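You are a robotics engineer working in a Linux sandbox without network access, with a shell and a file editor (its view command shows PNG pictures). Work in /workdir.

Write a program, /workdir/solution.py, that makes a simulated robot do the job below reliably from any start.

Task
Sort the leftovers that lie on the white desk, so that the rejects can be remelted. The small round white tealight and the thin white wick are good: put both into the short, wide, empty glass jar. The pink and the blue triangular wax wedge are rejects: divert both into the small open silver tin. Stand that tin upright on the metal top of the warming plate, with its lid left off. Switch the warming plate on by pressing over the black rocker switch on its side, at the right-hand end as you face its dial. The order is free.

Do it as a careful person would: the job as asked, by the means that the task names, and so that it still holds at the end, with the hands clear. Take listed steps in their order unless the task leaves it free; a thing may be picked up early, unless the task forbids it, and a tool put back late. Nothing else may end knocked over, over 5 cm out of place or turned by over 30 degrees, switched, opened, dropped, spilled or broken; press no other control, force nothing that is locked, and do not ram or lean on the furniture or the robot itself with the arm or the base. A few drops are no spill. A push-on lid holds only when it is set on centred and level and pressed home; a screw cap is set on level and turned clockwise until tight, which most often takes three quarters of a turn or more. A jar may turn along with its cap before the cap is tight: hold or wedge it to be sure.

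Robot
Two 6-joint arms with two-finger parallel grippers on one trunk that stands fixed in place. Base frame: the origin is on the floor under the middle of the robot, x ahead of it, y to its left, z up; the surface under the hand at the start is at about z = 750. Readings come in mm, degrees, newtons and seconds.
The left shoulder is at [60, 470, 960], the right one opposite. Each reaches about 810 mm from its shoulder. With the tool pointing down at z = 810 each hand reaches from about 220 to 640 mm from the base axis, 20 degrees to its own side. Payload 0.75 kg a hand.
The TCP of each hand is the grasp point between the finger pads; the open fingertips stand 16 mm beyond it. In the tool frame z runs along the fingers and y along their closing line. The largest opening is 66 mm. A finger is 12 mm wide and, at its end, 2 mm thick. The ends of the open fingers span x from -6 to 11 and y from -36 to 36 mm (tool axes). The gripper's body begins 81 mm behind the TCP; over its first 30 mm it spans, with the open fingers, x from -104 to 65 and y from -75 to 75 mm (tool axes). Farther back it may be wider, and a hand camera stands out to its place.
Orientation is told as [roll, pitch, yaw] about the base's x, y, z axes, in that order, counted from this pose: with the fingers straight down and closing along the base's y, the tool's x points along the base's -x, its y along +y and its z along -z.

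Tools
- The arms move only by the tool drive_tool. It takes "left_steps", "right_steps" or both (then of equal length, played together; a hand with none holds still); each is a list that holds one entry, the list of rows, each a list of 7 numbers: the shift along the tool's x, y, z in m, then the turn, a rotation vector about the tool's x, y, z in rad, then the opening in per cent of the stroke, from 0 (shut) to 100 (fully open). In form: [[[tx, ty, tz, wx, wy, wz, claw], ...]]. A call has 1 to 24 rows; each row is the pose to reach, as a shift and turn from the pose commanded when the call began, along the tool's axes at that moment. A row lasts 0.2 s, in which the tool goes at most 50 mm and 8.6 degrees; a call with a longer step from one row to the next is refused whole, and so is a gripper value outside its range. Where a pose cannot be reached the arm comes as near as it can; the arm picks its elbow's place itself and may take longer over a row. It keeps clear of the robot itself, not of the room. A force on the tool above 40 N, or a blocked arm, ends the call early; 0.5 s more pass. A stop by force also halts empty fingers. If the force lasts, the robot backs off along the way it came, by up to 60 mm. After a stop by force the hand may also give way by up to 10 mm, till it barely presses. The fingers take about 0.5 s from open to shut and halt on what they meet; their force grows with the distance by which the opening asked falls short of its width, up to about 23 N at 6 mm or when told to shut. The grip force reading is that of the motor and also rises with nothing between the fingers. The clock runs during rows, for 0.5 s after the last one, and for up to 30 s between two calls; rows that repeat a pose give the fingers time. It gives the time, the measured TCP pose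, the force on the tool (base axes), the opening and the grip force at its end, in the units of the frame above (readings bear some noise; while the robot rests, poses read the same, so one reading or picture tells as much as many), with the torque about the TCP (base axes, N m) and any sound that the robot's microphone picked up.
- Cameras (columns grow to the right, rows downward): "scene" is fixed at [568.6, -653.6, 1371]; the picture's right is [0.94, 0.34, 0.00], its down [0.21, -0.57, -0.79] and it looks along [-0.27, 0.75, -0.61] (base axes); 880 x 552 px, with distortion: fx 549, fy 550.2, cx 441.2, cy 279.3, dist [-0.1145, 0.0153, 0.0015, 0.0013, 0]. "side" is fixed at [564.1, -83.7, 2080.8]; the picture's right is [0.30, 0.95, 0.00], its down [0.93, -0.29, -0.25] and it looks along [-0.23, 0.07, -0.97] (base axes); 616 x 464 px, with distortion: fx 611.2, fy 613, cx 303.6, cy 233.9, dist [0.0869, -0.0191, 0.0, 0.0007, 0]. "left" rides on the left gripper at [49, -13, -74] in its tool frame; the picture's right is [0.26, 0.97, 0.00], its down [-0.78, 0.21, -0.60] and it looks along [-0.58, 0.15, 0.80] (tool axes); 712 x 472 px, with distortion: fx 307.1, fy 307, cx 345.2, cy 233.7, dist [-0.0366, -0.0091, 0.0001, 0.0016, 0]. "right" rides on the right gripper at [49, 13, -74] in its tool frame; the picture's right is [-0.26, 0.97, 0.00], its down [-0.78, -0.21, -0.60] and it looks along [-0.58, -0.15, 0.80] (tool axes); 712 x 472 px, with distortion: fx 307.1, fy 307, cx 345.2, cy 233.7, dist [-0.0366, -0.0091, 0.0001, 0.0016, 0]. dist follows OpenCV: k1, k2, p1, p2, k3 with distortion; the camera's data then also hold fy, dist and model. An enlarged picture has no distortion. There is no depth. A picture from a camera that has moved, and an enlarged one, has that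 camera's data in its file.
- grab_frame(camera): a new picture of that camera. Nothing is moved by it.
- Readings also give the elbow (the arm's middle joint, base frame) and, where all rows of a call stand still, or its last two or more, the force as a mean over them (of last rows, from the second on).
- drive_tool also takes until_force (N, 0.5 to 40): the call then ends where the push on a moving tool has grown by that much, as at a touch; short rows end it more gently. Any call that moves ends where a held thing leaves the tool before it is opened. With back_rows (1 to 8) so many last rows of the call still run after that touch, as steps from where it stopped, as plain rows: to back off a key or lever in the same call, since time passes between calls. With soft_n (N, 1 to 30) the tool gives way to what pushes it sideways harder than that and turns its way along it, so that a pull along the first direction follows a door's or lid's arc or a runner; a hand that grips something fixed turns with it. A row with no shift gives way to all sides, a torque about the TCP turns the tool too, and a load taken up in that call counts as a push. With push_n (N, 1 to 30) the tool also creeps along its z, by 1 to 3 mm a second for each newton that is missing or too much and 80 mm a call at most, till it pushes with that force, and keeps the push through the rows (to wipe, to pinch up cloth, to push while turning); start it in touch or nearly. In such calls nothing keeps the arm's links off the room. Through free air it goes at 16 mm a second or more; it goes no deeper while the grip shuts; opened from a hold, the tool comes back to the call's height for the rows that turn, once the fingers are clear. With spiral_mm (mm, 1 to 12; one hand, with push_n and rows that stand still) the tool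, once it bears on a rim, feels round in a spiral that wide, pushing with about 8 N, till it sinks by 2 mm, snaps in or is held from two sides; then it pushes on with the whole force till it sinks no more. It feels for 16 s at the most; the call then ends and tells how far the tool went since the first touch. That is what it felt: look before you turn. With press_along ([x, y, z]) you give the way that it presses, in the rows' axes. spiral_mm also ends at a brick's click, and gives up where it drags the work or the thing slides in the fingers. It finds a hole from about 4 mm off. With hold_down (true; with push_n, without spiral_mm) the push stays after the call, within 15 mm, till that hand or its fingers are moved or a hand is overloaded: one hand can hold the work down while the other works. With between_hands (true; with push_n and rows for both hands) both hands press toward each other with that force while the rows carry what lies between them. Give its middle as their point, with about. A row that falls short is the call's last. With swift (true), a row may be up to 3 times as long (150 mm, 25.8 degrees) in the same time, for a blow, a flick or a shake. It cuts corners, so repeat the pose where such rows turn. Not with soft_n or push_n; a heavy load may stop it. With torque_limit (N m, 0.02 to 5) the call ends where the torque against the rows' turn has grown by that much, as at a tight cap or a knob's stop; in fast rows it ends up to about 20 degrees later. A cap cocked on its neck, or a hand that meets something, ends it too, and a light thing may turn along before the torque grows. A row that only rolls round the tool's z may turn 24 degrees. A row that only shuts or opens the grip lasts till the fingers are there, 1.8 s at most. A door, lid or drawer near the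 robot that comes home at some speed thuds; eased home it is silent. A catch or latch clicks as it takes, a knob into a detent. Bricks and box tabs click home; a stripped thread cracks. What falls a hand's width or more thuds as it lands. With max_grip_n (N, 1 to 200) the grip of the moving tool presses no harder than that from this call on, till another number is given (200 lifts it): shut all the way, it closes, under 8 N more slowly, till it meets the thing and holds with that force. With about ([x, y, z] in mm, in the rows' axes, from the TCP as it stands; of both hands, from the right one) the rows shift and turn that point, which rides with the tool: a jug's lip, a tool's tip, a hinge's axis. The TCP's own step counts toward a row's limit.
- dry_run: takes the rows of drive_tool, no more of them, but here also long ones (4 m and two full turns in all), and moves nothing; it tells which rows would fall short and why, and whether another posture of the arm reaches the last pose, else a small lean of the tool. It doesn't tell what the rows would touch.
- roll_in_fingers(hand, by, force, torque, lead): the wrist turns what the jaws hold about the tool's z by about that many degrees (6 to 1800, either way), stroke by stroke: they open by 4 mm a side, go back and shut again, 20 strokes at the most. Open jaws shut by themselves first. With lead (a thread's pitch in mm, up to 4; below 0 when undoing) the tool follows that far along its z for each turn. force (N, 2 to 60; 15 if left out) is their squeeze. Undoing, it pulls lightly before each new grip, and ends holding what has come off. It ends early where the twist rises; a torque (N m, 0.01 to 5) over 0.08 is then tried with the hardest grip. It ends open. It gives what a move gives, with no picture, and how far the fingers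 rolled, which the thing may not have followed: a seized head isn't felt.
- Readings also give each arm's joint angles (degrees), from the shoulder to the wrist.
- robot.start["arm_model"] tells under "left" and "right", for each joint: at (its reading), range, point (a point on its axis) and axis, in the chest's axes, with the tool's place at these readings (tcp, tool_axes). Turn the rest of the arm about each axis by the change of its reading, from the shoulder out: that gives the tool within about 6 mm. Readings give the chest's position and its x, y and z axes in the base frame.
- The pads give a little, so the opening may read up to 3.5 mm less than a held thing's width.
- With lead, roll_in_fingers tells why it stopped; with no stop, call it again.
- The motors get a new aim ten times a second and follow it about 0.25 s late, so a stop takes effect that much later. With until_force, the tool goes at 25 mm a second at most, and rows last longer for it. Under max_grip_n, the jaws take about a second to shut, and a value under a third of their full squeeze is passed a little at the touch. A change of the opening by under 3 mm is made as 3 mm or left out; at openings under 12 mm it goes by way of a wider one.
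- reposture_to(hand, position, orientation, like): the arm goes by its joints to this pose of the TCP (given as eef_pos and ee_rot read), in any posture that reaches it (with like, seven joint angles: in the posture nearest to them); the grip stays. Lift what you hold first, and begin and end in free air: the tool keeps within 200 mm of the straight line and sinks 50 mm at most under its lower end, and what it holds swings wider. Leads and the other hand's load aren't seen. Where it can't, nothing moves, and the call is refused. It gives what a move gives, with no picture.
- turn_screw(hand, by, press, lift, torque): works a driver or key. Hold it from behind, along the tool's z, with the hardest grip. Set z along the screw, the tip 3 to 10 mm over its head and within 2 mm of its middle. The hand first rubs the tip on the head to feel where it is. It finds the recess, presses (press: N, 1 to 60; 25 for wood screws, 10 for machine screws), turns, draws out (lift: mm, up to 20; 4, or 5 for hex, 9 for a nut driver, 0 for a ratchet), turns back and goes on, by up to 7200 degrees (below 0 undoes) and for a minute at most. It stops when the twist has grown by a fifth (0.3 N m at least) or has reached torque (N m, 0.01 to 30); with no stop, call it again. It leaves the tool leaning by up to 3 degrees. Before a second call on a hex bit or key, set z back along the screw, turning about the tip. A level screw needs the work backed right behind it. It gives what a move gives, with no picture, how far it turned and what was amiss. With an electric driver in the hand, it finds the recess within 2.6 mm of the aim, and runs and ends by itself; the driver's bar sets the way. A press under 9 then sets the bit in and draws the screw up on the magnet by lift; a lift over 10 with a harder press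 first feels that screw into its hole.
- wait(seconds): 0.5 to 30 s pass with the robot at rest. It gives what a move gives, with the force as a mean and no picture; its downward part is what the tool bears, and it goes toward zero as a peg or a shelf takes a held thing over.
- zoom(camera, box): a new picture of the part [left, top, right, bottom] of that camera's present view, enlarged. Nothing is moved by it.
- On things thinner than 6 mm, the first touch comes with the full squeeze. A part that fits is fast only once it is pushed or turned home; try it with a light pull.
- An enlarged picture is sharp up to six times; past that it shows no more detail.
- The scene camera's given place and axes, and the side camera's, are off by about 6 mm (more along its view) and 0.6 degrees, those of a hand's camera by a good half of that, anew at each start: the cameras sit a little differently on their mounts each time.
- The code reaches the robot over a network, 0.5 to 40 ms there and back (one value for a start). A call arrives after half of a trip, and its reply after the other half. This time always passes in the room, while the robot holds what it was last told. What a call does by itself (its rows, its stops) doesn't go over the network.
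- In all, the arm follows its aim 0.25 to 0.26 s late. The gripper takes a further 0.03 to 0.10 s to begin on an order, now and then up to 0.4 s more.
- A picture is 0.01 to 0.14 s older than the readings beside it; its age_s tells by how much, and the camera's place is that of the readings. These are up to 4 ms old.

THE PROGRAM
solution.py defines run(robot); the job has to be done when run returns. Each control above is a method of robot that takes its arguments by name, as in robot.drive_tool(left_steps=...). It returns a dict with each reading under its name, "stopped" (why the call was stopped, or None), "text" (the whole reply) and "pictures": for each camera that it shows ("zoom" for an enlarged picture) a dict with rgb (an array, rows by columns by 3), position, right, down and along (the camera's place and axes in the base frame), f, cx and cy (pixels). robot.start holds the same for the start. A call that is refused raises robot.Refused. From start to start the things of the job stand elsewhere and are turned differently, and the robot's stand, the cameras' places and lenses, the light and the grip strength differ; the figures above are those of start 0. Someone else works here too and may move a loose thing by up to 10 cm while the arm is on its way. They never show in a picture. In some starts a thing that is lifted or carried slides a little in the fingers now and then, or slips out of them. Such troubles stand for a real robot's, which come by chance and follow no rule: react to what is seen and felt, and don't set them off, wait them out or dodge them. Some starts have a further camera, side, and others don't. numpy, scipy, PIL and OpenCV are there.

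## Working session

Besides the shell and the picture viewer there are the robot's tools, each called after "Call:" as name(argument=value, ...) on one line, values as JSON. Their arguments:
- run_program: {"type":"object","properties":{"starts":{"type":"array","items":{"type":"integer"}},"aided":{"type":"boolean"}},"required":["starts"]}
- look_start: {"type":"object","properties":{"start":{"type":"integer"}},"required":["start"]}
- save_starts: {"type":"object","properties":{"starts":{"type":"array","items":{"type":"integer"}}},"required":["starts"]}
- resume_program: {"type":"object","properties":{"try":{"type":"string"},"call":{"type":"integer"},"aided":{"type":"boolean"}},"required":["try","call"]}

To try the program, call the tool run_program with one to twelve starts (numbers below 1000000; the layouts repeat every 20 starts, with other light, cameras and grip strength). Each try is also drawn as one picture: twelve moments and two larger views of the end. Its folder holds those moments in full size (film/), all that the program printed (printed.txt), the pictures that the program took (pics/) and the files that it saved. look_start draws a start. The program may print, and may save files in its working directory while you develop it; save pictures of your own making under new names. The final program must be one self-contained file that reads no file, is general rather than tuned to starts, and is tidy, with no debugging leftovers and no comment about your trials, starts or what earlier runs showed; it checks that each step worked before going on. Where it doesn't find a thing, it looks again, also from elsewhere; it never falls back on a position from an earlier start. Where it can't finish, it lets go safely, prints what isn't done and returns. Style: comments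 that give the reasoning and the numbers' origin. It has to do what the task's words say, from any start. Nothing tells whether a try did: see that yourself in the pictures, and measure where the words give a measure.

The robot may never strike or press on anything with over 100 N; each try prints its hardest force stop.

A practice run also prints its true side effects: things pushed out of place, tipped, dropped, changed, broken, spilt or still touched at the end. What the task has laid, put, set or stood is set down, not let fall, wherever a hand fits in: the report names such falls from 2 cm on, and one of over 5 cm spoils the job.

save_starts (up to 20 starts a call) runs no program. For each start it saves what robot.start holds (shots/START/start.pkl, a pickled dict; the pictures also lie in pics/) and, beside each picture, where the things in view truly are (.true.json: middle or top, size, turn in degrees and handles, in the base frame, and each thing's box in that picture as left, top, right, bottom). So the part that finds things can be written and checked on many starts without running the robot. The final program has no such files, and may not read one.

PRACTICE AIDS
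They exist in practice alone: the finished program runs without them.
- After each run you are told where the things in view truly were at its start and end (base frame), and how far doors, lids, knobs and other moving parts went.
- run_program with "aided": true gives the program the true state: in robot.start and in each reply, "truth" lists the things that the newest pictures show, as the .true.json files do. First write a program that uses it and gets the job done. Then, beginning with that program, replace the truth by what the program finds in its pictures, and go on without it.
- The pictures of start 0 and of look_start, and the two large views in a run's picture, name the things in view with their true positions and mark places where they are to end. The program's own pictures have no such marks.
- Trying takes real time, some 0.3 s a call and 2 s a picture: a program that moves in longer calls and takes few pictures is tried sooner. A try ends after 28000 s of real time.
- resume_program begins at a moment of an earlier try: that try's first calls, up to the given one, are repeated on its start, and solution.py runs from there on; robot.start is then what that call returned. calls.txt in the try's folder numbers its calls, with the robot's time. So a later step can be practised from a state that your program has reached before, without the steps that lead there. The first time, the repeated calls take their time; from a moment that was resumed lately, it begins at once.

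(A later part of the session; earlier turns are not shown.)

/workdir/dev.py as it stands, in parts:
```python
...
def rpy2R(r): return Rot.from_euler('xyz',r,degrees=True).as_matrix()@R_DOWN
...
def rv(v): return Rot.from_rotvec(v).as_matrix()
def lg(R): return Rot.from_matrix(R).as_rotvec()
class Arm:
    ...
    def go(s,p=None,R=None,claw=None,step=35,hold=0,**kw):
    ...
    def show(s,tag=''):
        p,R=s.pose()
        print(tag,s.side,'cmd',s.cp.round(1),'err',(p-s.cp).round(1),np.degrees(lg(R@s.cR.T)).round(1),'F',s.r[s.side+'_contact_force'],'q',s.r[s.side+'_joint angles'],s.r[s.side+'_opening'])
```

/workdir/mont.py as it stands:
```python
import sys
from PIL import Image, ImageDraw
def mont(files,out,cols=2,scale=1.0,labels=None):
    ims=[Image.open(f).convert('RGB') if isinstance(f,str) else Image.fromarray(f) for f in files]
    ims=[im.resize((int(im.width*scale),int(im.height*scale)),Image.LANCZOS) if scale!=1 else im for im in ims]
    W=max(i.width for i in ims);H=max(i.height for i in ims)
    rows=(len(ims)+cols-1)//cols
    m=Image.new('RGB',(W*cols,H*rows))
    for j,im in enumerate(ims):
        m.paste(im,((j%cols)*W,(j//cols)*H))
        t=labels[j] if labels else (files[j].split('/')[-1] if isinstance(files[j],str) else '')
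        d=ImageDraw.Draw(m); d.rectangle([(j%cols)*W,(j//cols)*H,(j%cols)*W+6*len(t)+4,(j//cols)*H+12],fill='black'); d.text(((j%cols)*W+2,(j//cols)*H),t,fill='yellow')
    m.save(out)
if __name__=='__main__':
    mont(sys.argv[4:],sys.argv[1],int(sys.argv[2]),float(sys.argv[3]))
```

View /workdir/runs/003_start0/film.png

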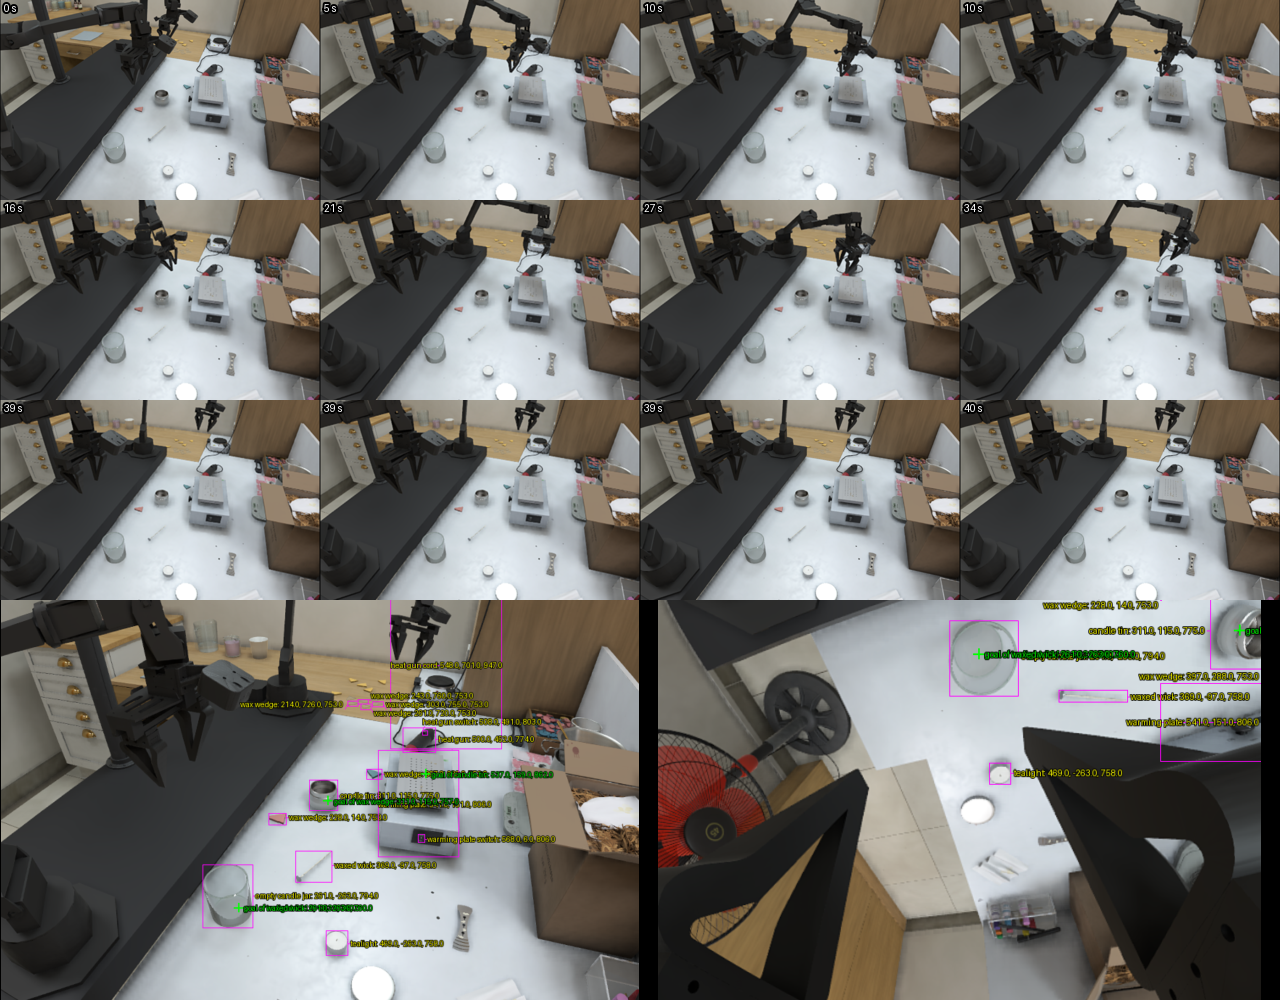

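```bash
cd /workdir; cat > kin0.py <<'E'
import pickle,numpy as np
from dev import *
s=pickle.load(open('shots/0/start.pkl','rb'))
def fk(m,q):
    R=np.eye(3);t=np.zeros(3)
    for a,p,at,qq in zip(m['axis'],m['point'],m['at'],q):
        a=np.array(a,float)
        if not a.any(): continue
        Q=rv(a/np.linalg.norm(a)*np.radians(qq-at));p=np.array(p)
        t=t+R@(p-Q@p);R=R@Q
    return R@np.array(m['tcp'])+t+[0,0,960],R@np.array(m['tool_axes']).T
if __name__=='__main__':
  D=pickle.load(open('runs/003_start0/cal.pkl','rb'))
  np.set_printoptions(precision=2,suppress=True)
  for tag,side,r,pic,T in D:
    p,R=fk(s['arm_model'][side],r[side+'_joint angles'])
    Rm=rpy2R(r[side+'_ee_rot']);pm=np.array(r[side+'_eef_pos'])
    C=np.c_[pic['right'],pic['down'],pic['along']]
    print(p-pm,np.degrees(lg(R@Rm.T)),Rm.T@(pic['position']-pm),(Rm.T@C).T.ravel().round(3))
  for side in('left','right'):
    m=s['arm_model'][side];P=np.array(m['point']);print(np.linalg.norm(P[3]-P[1]),np.linalg.norm(P[5]-P[3]),np.linalg.norm(m['tcp']-P[5]),np.degrees(np.arccos((P[3]-P[1])[2]/np.linalg.norm(P[3]-P[1])))-m['at'][1])
E
python3 kin0.py; python3 mont.py pics/a.png 2 1 runs/003_start0/pics/0{05,07,19,27}_left.png; ls runs/003_start0/pics | head -30
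```

```text
[0.13 0.03 0.29] [-0.05 -0.02 -0.01] [ 49.16 -13.16 -74.63] [ 0.26  0.97 -0.   -0.78  0.2  -0.6  -0.58  0.15  0.8 ]
[0.37 0.17 0.47] [-0.1  -0.02  0.04] [ 49.66 -13.08 -74.07] [ 0.26  0.97 -0.   -0.78  0.2  -0.59 -0.57  0.15  0.8 ]
[-0.05 -0.07 -0.29] [-0.02  0.12 -0.01] [ 49.77 -13.14 -74.28] [ 0.26  0.97  0.   -0.78  0.2  -0.59 -0.58  0.15  0.8 ]
[0.24 0.29 0.24] [-0.08 -0.03 -0.04] [ 49.63 -12.79 -75.14] [ 0.26  0.97  0.   -0.78  0.2  -0.6  -0.58  0.15  0.8 ]
[-0.37  0.02  0.19] [-0.03  0.03 -0.11] [ 49.69 -12.73 -74.97] [ 0.26  0.97  0.   -0.78  0.2  -0.6  -0.58  0.15  0.8 ]
[ 0.21 -0.09 -0.07] [-0.   -0.03 -0.04] [ 49.48 -12.95 -74.96] [ 0.26  0.97  0.   -0.78  0.2  -0.6  -0.58  0.15  0.8 ]
[ 0.07  0.08 -0.77] [-0.03  0.03  0.02] [ 49.92 -12.89 -74.1 ] [ 0.26  0.97  0.   -0.78  0.2  -0.6  -0.58  0.15  0.8 ]
[ 0.26 -0.05 -0.27] [-0.   -0.01  0.06] [ 49.86 -13.35 -74.03] [ 0.26  0.97 -0.   -0.78  0.21 -0.6  -0.58  0.15  0.8 ]
[-0.01  0.26  0.18] [-0.   -0.02  0.04] [ 50.33 -12.61 -74.04] [ 0.26  0.97 -0.   -0.78  0.21 -0.6  -0.58  0.15  0.8 ]
[-0.2  -0.   -0.67] [ 0.04  0.04 -0.02] [ 49.61 -13.21 -74.42] [ 0.26  0.97 -0.   -0.78  0.2  -0.59 -0.58  0.15  0.8 ]
[-0.05  0.22 -0.05] [0.05 0.01 0.03] [ 50.2  -12.82 -74.31] [ 0.26  0.97 -0.   -0.78  0.2  -0.6  -0.58  0.15  0.8 ]
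[-0.03 -0.32  0.73] [-0.12 -0.09 -0.02] [ 49.57 -12.69 -74.86] [ 0.26  0.97 -0.   -0.78  0.2  -0.6  -0.58  0.15  0.8 ]
[ 0.11 -0.06  0.03] [-0.07 -0.06 -0.03] [ 49.54 -12.42 -75.04] [ 0.25  0.97  0.   -0.78  0.2  -0.6  -0.58  0.15  0.8 ]
[ 0.16  0.29 -0.24] [0.07 0.   0.02] [ 49.79 -12.76 -75.35] [ 0.26  0.97 -0.   -0.78  0.2  -0.6  -0.58  0.15  0.8 ]
[0.29 0.42 0.02] [-0.03  0.02  0.09] [ 49.23 -13.19 -74.37] [ 0.26  0.97  0.   -0.78  0.2  -0.59 -0.57  0.15  0.8 ]
[ 0.03  0.01 -0.19] [ 0.09  0.06 -0.05] [ 48.3  -13.86 -74.6 ] [ 0.26  0.97  0.   -0.78  0.2  -0.6  -0.58  0.15  0.8 ]
[ 0.08 -0.26  0.08] [ 0.09 -0.02 -0.01] [ 48.47 -13.96 -74.61] [ 0.26  0.97  0.   -0.78  0.21 -0.6  -0.58  0.15  0.8 ]
[-0.03  0.34  0.29] [-0.03  0.02  0.02] [ 49.24 -12.31 -74.54] [ 0.26  0.97 -0.   -0.78  0.2  -0.6  -0.58  0.15  0.8 ]
[-0.05 -0.24  0.57] [-0.05 -0.11  0.02] [ 49.61 -12.25 -74.72] [ 0.26  0.97 -0.   -0.78  0.2  -0.6  -0.58  0.15  0.8 ]
[ 0.14 -0.02 -0.05] [ 0.03 -0.07  0.03] [ 49.31 -13.75 -74.64] [ 0.26  0.97 -0.   -0.78  0.2  -0.6  -0.58  0.15  0.8 ]
[-0.06 -0.09 -0.07] [0.04 0.04 0.01] [ 49.1  -13.66 -74.01] [ 0.26  0.97  0.   -0.78  0.21 -0.59 -0.58  0.15  0.8 ]
[-0.16 -0.07 -0.07] [-0.02  0.12 -0.06] [ 49.17 -13.9  -74.87] [ 0.26  0.97  0.   -0.78  0.21 -0.6  -0.58  0.15  0.8 ]
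[ 0.21  0.24 -0.22] [0.   0.01 0.04] [ 49.56 -13.92 -74.2 ] [ 0.26  0.97  0.   -0.78  0.21 -0.6  -0.58  0.15  0.8 ]
[ 0.28  0.42 -0.4 ] [ 0.07 -0.02  0.02] [ 49.49 -13.8  -74.52] [ 0.26  0.97 -0.   -0.78  0.2  -0.6  -0.58  0.15  0.8 ]
305.81088927636307 300.03659776767233 199.71281881742092 11.227651372593694
305.8723589996324 299.9672982176557 199.81213676851567 11.22826842380846
000_left.json
000_left.png
000_right.json
000_right.png
000_scene.json
000_scene.png
000_side.json
000_side.png
003_left.json
003_left.png
005_left.json
005_left.png
008_left.json
008_left.png
010_left.json
010_left.png
012_left.json
012_left.png
014_left.json
014_left.png
016_left.json
016_left.png
019_left.json
019_left.png
021_left.json
021_left.png
023_left.json
023_left.png
025_left.json
025_left.pngTraceback (most recent call last):
  File "/workdir/mont.py", line 15, in <module>
    mont(sys.argv[4:],sys.argv[1],int(sys.argv[2]),float(sys.argv[3]))
    ~~~~^^^^^^^^^^^^^^^^^^^^^^^^^^^^^^^^^^^^^^^^^^^^^^^^^^^^^^^^^^^^^^
  File "/workdir/mont.py", line 4, in mont
    ims=[Image.open(f).convert('RGB') if isinstance(f,str) else Image.fromarray(f) for f in files]
         ~~~~~~~~~~^^^
    fp = builtins.open(filename, "rb")
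FileNotFoundError: [Errno 2] No such file or directory: 'runs/003_start0/pics/007_left.png'
```

View /workdir/pics/a.png

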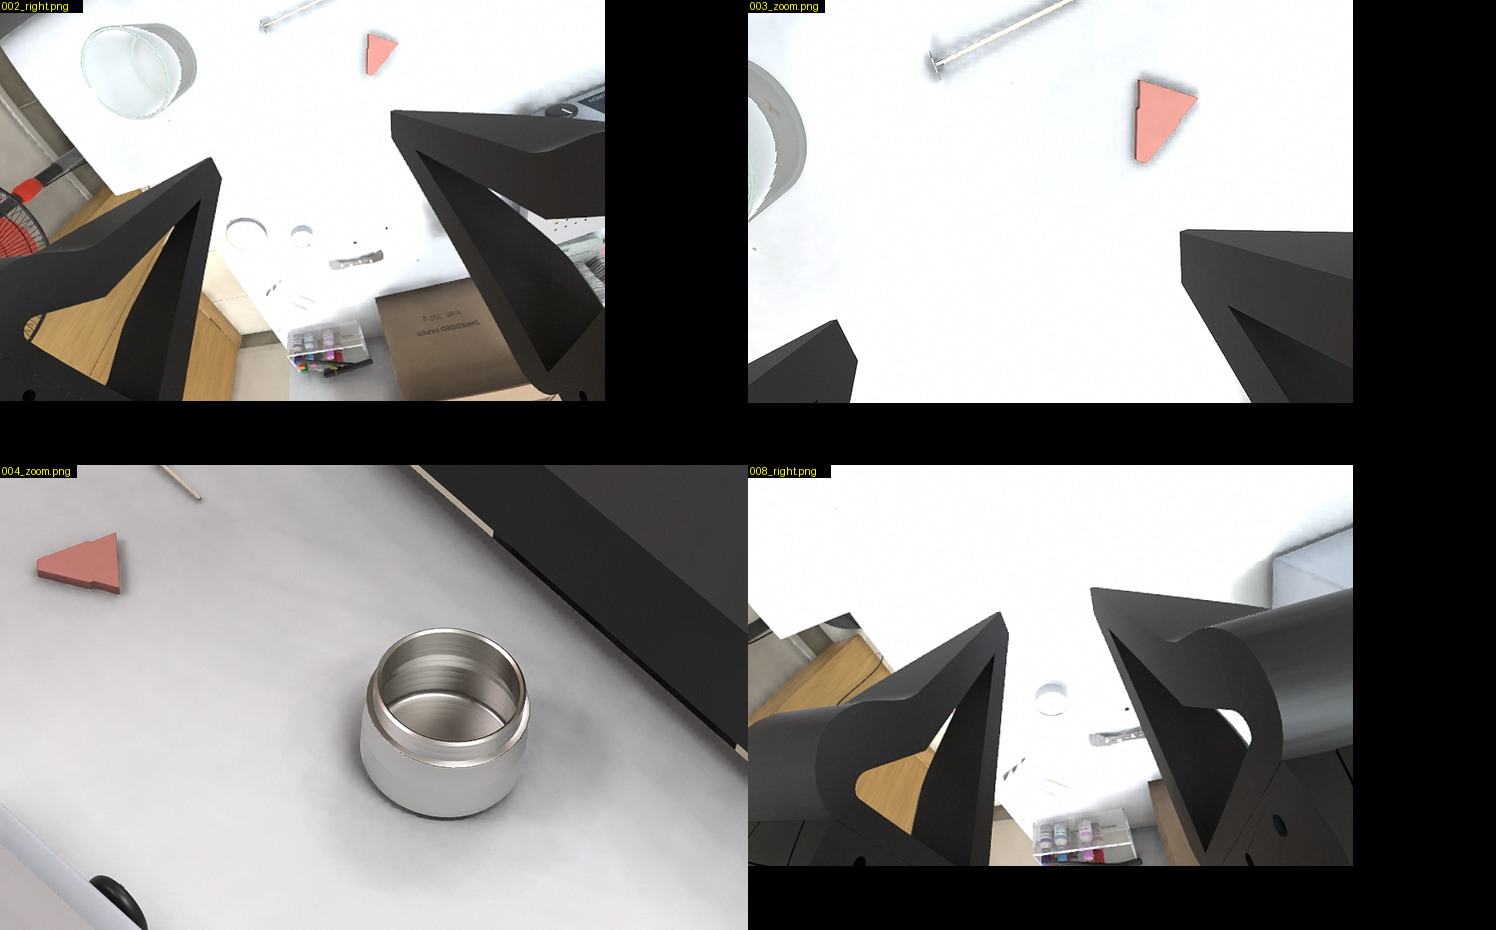

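```bash
cd /workdir; python3 mont.py pics/a.png 2 1 runs/003_start0/pics/0{05,08,19,27}_left.png
```

```text
(no output)
```

View /workdir/pics/a.png

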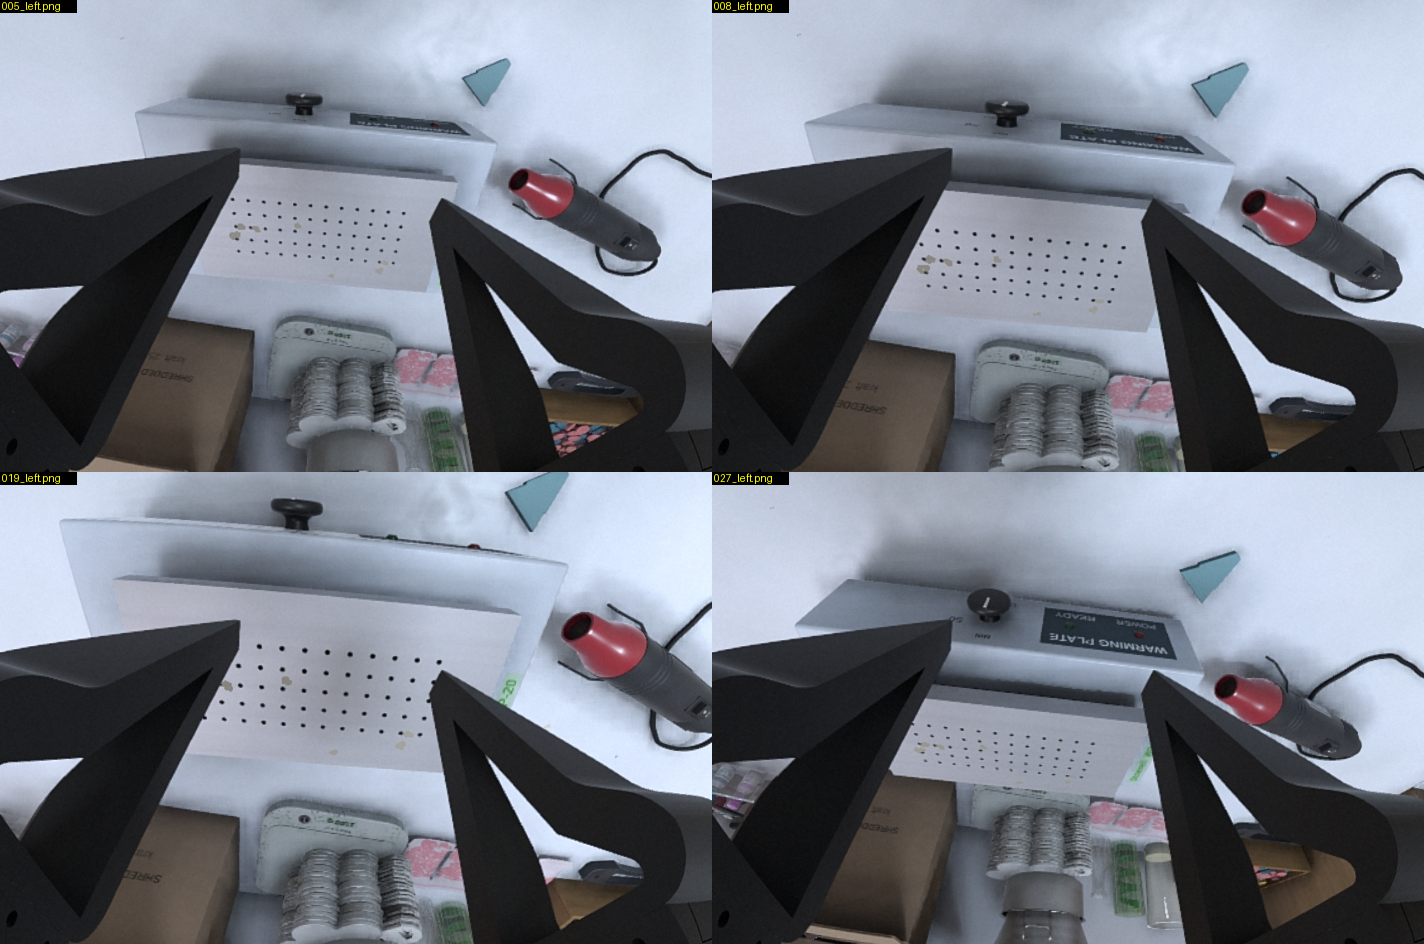

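```bash
cd /workdir; cat >> dev.py <<'E'
def proj(P,p,pos=None,R=None):
    if R is None: R=np.c_[p['right'],p['down'],p['along']]
    if pos is None: pos=np.array(p['position'])
    c=(np.atleast_2d(P)-pos)@R
    x=c[:,0]/c[:,2];y=c[:,1]/c[:,2]
    if 'dist' in p:
        k1,k2,p1,p2,k3=p['dist'];r2=x*x+y*y;g=1+k1*r2+k2*r2*r2
        x,y=x*g+2*p1*x*y+p2*(r2+2*x*x),y*g+p1*(r2+2*y*y)+2*p2*x*y
    return np.c_[p['f']*x+p['cx'],p.get('fy',p['f'])*y+p['cy']]
E
cat > solution.py <<'E'
import sys,os
sys.path.insert(0,'/workdir')
from dev import *
def run(robot):
    L=Arm(robot,'left');Rr=Arm(robot,'right')
    data=[]
    sc=robot.start['pictures']['scene']
    def zoom(P,half,cam='scene',base=sc):
        u,v=proj(np.array(P,float),base)[0]
        r=robot.zoom(camera=cam,box=[int(u-half),int(v-half*0.62),int(u+half),int(v+half*0.62)]); print(r['text'])
    L.go([200,300,1100]);Rr.go([200,-300,1100])
    zoom([537,159,850],110)
    zoom([568,6,806],40)
    zoom([469,-263,758],40)
    zoom([261,-263,794],75)
    zoom([369,-97,758],50)
    zoom([311,115,775],40)
    zoom([228,14,753],40)
    # gripper seen side-on from the scene camera
    Rr.go([400,-200,1000],rpy2R([0,0,-70]),claw=100); Rr.show(); zoom([400,-200,1080],200)
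    Rr.go([400,-200,1000],rpy2R([0,0,-70]),claw=0,hold=5); Rr.show(); zoom([400,-200,1040],100); robot.grab_frame(camera='right')
    Rr.go([400,-200,1000],rpy2R([0,0,20]),claw=50,hold=3); Rr.show(); zoom([400,-200,1080],200); robot.grab_frame(camera='right')
    robot.grab_frame(camera='side')
    Rr.go([440,-263,800],rpy2R([0,0,0]),claw=100,hold=3); Rr.show(); robot.grab_frame(camera='right')
    Rr.go([369,-97,800],rpy2R([0,0,71]),claw=100,hold=3); Rr.show(); robot.grab_frame(camera='right')
    Rr.go([369,-97,900]);Rr.go([261,-263,900],rpy2R([0,0,0]),claw=100,hold=3); Rr.show(); robot.grab_frame(camera='right')
    Rr.go([500,-150,900],rpy2R([40,0,0]))
    Rr.go([575,-60,850],Rot.from_euler('z',98,degrees=True).as_matrix()@rpy2R([0,-45,0]),claw=0,hold=3); Rr.show(); robot.grab_frame(camera='right');robot.grab_frame(camera='scene')
    L.go([311,115,900]);L.go([311,115,840]);robot.grab_frame(camera='left')
E
```

```text
(no output)
```

Call:
run_program(starts=[0], aided=true)

```text
start 0: the program ran to its end; ended at 34 s after 32 calls; force stops 0; side effects: none; picture: runs/004_start0/film.png
truly, at the start (base frame, mm): tealight middle [469.0, -263.0, 758.0], turned 18.0 degrees; empty candle jar middle [261.0, -263.0, 794.0], turned -127.0 degrees; waxed wick middle [369.0, -97.0, 758.0], turned 71.0 degrees; wax wedge middle [228.0, 14.0, 753.0], turned 103.0 degrees; candle tin middle [311.0, 115.0, 775.0], turned 10.0 degrees; wax wedge middle [397.0, 288.0, 753.0], turned 59.0 degrees; warming plate top [537.0, 159.0, 862.0], turned -82.0 degrees; warming plate switch middle [568.0, 6.0, 806.0], turned to -0.0 degrees (shut 0.0, open 24.0); warming plate dial middle [452.0, 125.0, 795.0], turned to 0.0 degrees (shut 0.0, open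 210.0); warming plate middle [541.0, 151.0, 806.0], turned -82.0 degrees; candle tin lid middle [550.0, -320.0, 755.0], turned -90.0 degrees; heat gun middle [500.0, 452.0, 774.0], turned -103.0 degrees
truly, at the end (base frame, mm): tealight middle [469.0, -263.0, 758.0], turned 18.0 degrees; empty candle jar middle [261.0, -263.0, 794.0], turned -127.0 degrees; waxed wick middle [369.0, -97.0, 758.0], turned 71.0 degrees; wax wedge middle [228.0, 14.0, 753.0], turned 103.0 degrees; candle tin middle [311.0, 115.0, 775.0], turned 10.0 degrees; wax wedge middle [397.0, 288.0, 753.0], turned 59.0 degrees; warming plate top [537.0, 159.0, 862.0], turned -82.0 degrees; warming plate switch middle [568.0, 6.0, 806.0], turned to -0.0 degrees (shut 0.0, open 24.0); warming plate dial middle [452.0, 125.0, 795.0], turned to 0.0 degrees (shut 0.0, open 210.0); waxy wick holder middle [680.0, -150.0, 754.0], turned -90.0 degrees; warming plate middle [541.0, 151.0, 806.0], turned -82.0 degrees; front box flap middle [771.0, -19.0, 974.0], turned to 181.1 degrees (shut 0.0, open 200.0); candle tin lid middle [550.0, -320.0, 755.0], turned -90.0 degrees; used tissue middle [828.0, -21.0, 959.0], its own corners [[809.0, -17.0, 985.0], [815.0, -37.0, 979.0], [862.0, -55.0, 943.0], [829.0, 25.0, 954.0]], 90% lying open; soft wad of shredded paper middle [863.0, -71.0, 898.0]; pressed bale of shredded paper middle [857.0, 38.0, 904.0], turned -88.0 degrees
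truly, parts that move: warming plate switch turns from 0 (shut) to 24 (open) degrees: -0 at the start, -0 to -0 on the way, -0 at the end; warming plate dial turns from 0 (shut) to 210 (open) degrees: 0 at the start, 0 to 0 on the way, 0 at the end; front box flap turns from 0 (shut) to 200 (open) degrees: 181.1 at the start, 181.1 to 181.1 on the way, 181.1 at the end
3.87 times; it has an f, cx and cy of its own
10.73 times; it has an f, cx and cy of its own
10.51 times; it has an f, cx and cy of its own
5.65 times; it has an f, cx and cy of its own
8.75 times; it has an f, cx and cy of its own
10.98 times; it has an f, cx and cy of its own
10.94 times; it has an f, cx and cy of its own
 right cmd [ 400. -200. 1000.] err [-3.4 -1.6  2.9] [0.1 0.  0.5] F [-12.6, -10.1, -4.7] q [38.5, 14.4, 0.0, 82.0, 0.1, 83.6, 107.9] 65.9
2.13 times; it has an f, cx and cy of its own
 right cmd [ 400. -200. 1000.] err [-1.3 -0.6  3.1] [ 0.3 -0.1  0.2] F [-6.9, -5.3, 0.1] q [38.4, 14.7, 0.0, 81.5, 0.2, 83.6, 108.2] 0.0
4.37 times; it has an f, cx and cy of its own
 right cmd [ 400. -200. 1000.] err [-0.8 -0.5  3. ] [ 0.4 -0.2 -0.2] F [-4.0, -2.5, 0.7] q [38.4, 14.7, 0.0, 81.4, 0.2, 83.5, 18.6] 33.1
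2.13 times; it has an f, cx and cy of its own
 right cmd [ 440. -263.  800.] err [3.7 2.8 8.3] [ 0.7 -0.5  0.3] F [3.3, 1.6, 6.3] q [28.4, 29.2, 0.0, 98.8, 0.6, 51.2, 27.7] 65.9
 right cmd [369. -97. 800.] err [1.9 0.3 4.2] [ 0.3 -0.2 -0.3] F [-11.8, -14.6, 2.0] q [50.2, 37.5, 0.0, 84.3, 0.1, 57.9, -20.6] 65.9
 right cmd [ 261. -263.  900.] err [-1.1  1.6 -4.2] [-0.5  0.6  0.4] F [9.4, 11.5, -0.5] q [46.1, -3.2, 0.0, 127.1, 0.2, 56.9, 45.6] 65.9
 right cmd [575. -60. 850.] err [-0.7  0.8  2.6] [ 0.2  0.1 -0.3] F [-30.9, -15.4, 1.9] q [26.9, 67.2, 0.0, 28.2, 44.6, 72.8, -80.1] 0.0
```

```bash
cd /workdir; ls runs/004_start0/pics/*.png | xargs -n1 basename | tr '\n' ' '; python3 mont.py pics/a.png 2 0.9 runs/004_start0/pics/00{3,4,5,6,7,9}_zoom.png;  python3 mont.py pics/b.png 2 0.9 runs/004_start0/pics/01[0-9]_{zoom,side}.png runs/004_start0/pics/013_right.png runs/004_start0/pics/008_zoom.png
```

```text
000_left.png 000_right.png 000_scene.png 000_side.png 003_zoom.png 004_zoom.png 005_zoom.png 006_zoom.png 007_zoom.png 008_zoom.png 009_zoom.png 012_zoom.png 014_zoom.png 015_right.png 018_zoom.png 019_right.png 020_side.png 022_right.png 025_right.png 028_right.png 032_right.png 033_scene.png 036_left.png Traceback (most recent call last):
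  File "/workdir/mont.py", line 15, in <module>
    mont(sys.argv[4:],sys.argv[1],int(sys.argv[2]),float(sys.argv[3]))
    ~~~~^^^^^^^^^^^^^^^^^^^^^^^^^^^^^^^^^^^^^^^^^^^^^^^^^^^^^^^^^^^^^^
  File "/workdir/mont.py", line 4, in mont
    ims=[Image.open(f).convert('RGB') if isinstance(f,str) else Image.fromarray(f) for f in files]
         ~~~~~~~~~~^^^
    fp = builtins.open(filename, "rb")
FileNotFoundError: [Errno 2] No such file or directory: 'runs/004_start0/pics/01[0-9]_side.png'
```

View /workdir/pics/a.png

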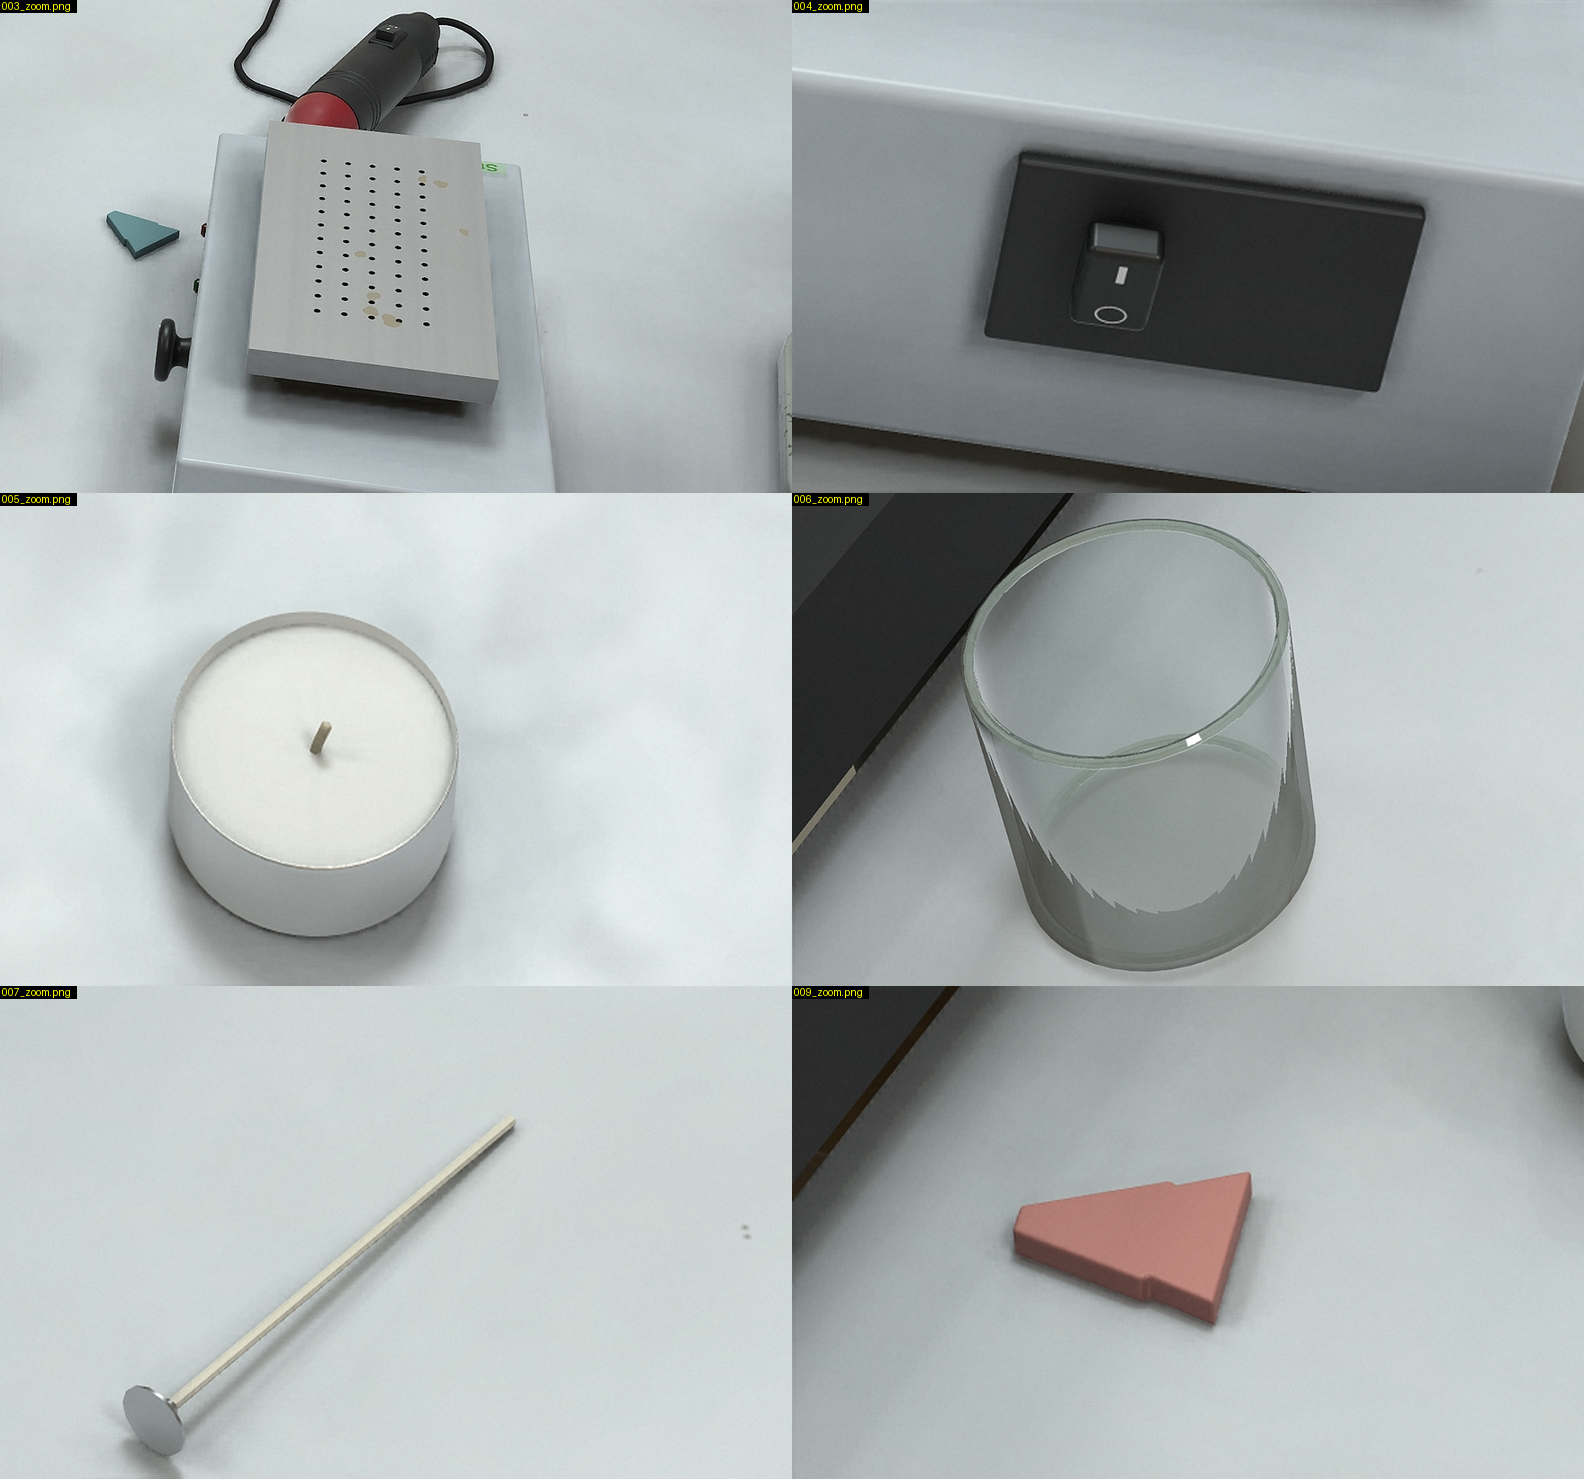

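```bash
cd /workdir; P=runs/004_start0/pics; python3 mont.py pics/b.png 2 0.9 $P/012_zoom.png $P/014_zoom.png $P/018_zoom.png $P/033_scene.png;  python3 mont.py pics/a.png 2 1 $P/015_right.png $P/022_right.png $P/025_right.png $P/028_right.png $P/032_right.png $P/036_left.png
```

```text
(no output)
```

View /workdir/pics/b.png

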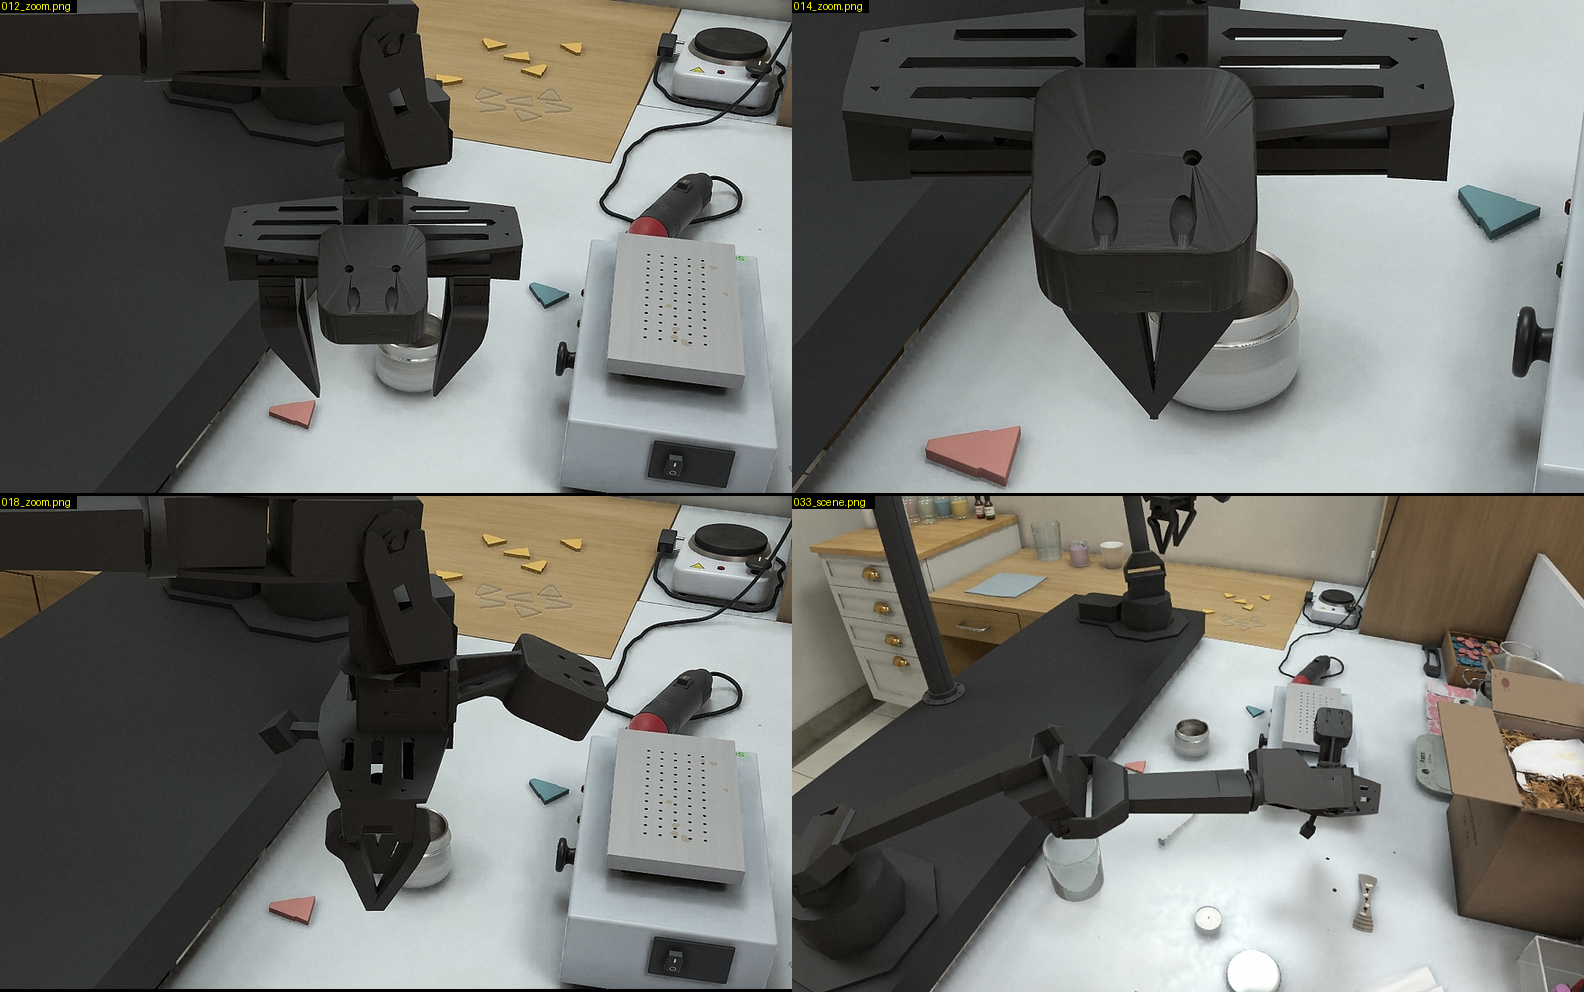

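View /workdir/pics/a.png

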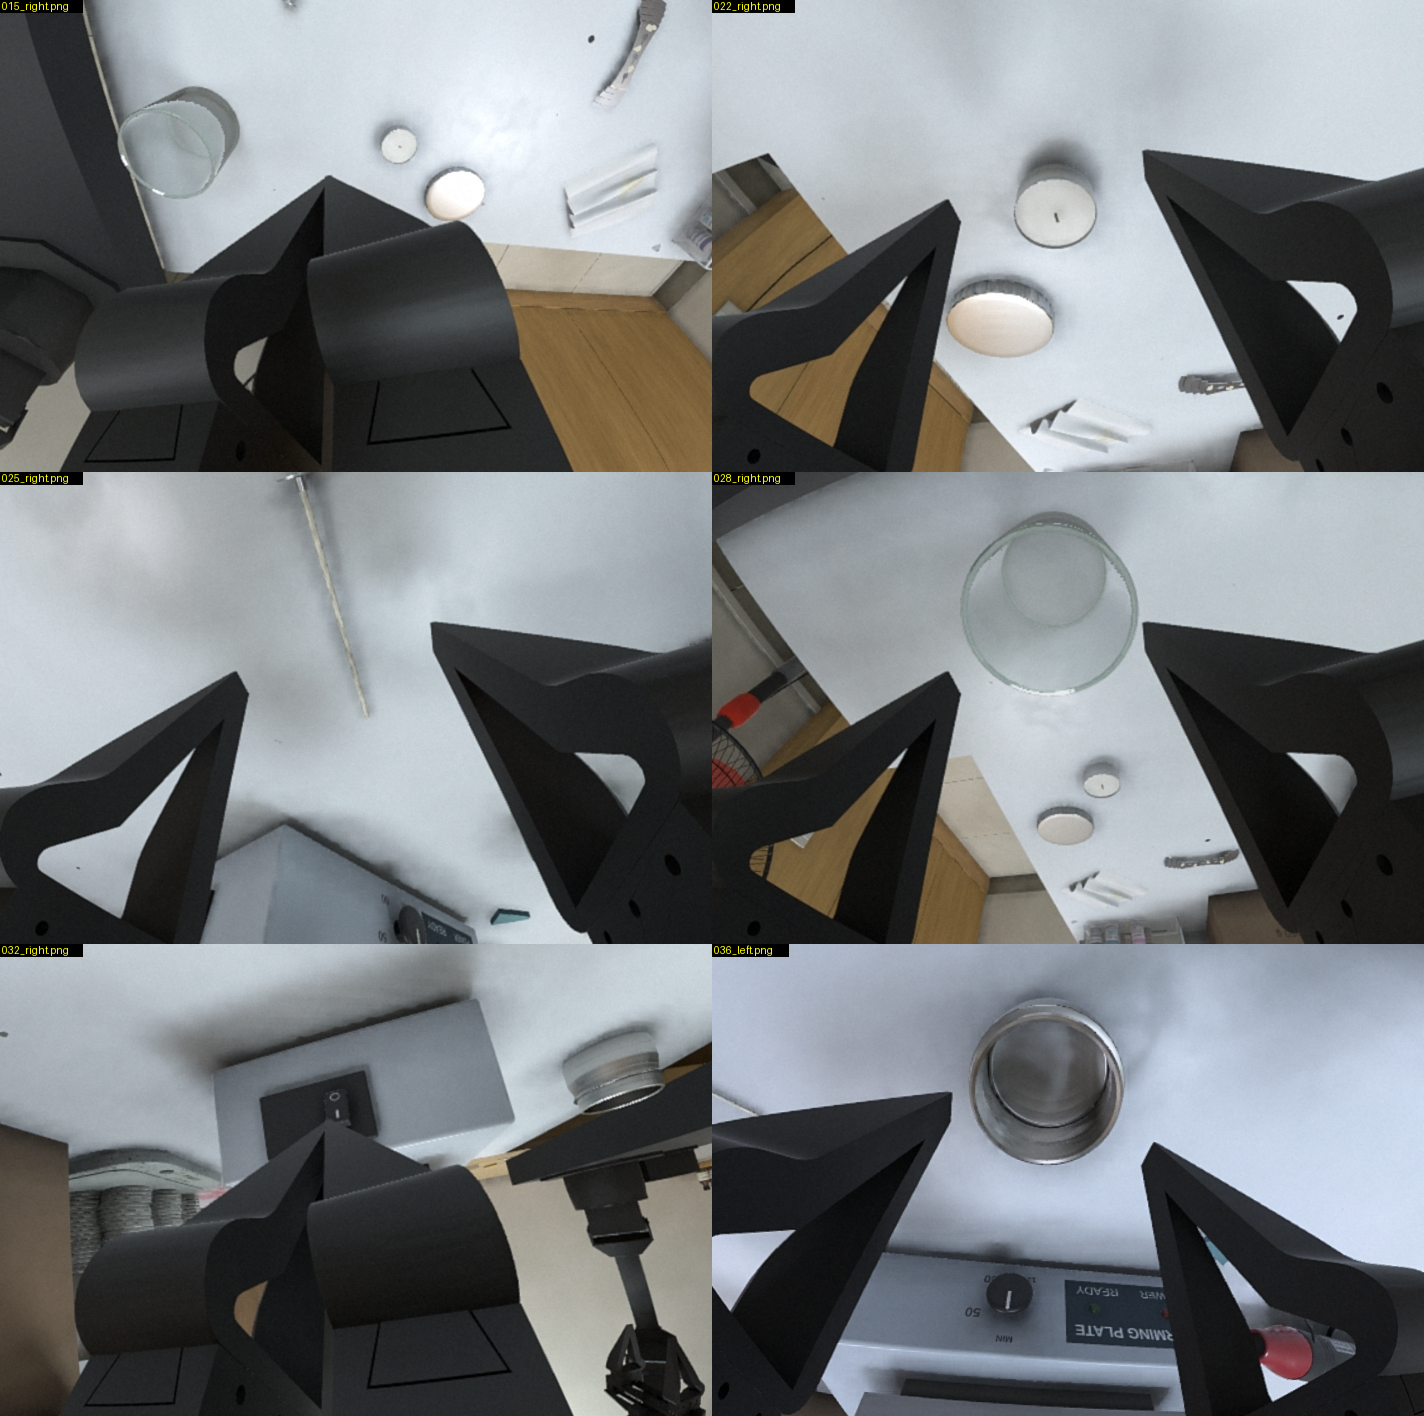

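```bash
cd /workdir; cat > grid0.py <<'E'
import cv2,json,numpy as np
from dev import *
from scipy import ndimage as ni
from scipy.optimize import least_squares
np.set_printoptions(precision=2,suppress=True,linewidth=200)
im=cv2.imread('runs/004_start0/pics/003_zoom.png');p=json.load(open('runs/004_start0/pics/003_zoom.json'))
g=im.mean(2)
# plate top corners by edge fitting
c0=np.array([[269,121],[481,142],[498,380],[249,349]])/0.9
def refine(a,b):
    d=(b-a)/np.linalg.norm(b-a);n=np.array([-d[1],d[0]]);pts=[]
    for t in np.linspace(.08,.92,40):
        q=a+(b-a)*t;s=np.arange(-4,4.01,.25);P=q+s[:,None]*n
        v=np.stack([ni.map_coordinates(im[...,k].astype(float),[P[:,1],P[:,0]],order=3) for k in range(3)],1)
        pts.append(P[np.argmax(np.linalg.norm(np.gradient(v,axis=0),axis=1))])
    vx,vy,x,y=cv2.fitLine(np.float32(pts),cv2.DIST_L1,0,.01,.01).ravel()
    return np.cross([x,y,1],[x+vx,y+vy,1])
Ls=[refine(c0[i],c0[(i+1)%4]) for i in range(4)]
C=np.array([np.cross(Ls[i-1],Ls[i]) for i in range(4)]);C=C[:,:2]/C[:,2:];print(C,c0)
Wd=np.array([[-100,-52],[-100,52],[100,52],[100,-52]],float)
H=cv2.getPerspectiveTransform(np.float32(C),np.float32(Wd))
lab,n=ni.label(g<90);cs=np.array(ni.center_of_mass((120-g).clip(0),lab,range(1,n+1)))[:,::-1];ar=np.bincount(lab.ravel())[1:]
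cs=cs[(ar>8)&(ar<60)];w=cv2.perspectiveTransform(cs[None],H)[0];k=(abs(w[:,0])<90)&(abs(w[:,1])<45);w=w[k]
print(len(w));print(np.sort(w[:,0]));print(np.sort(w[:,1]));print(ar[(ar>8)&(ar<60)][k].mean())
E
python3 grid0.py
```

```text
[[298.86 132.98]
 [532.9  158.34]
 [554.06 422.08]
 [275.94 386.87]] [[298.89 134.44]
 [534.44 157.78]
 [553.33 422.22]
 [276.67 387.78]]
60
[-65.26 -65.13 -65.11 -65.04 -65.02 -53.4  -53.33 -53.31 -53.31 -53.28 -41.53 -41.5  -41.46 -41.41 -41.38 -29.68 -29.66 -29.57 -29.49 -29.49 -17.69 -17.68 -17.68 -17.65 -17.63  -5.88  -5.84  -5.83
  -5.82  -5.77   5.94   5.97   5.99   6.02   6.11  17.85  17.86  17.87  17.89  17.91  29.68  29.71  29.72  29.77  29.84  41.59  41.59  41.61  41.64  41.66  53.44  53.46  53.5   53.5   53.51  65.16
  65.21  65.22  65.27  65.27]
[-24.09 -24.09 -24.08 -24.06 -24.06 -24.05 -24.03 -24.02 -24.   -24.   -23.99 -23.98 -12.34 -12.32 -12.31 -12.3  -12.28 -12.28 -12.28 -12.28 -12.28 -12.26 -12.26 -12.25  -0.58  -0.56  -0.56  -0.55
  -0.55  -0.55  -0.55  -0.54  -0.54  -0.53  -0.53  -0.52  11.14  11.14  11.16  11.17  11.18  11.19  11.2   11.2   11.21  11.21  11.23  11.27  22.84  22.9   22.91  22.92  22.92  22.93  22.93  22.94
  22.96  22.97  22.99  23.02]
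19.25
```

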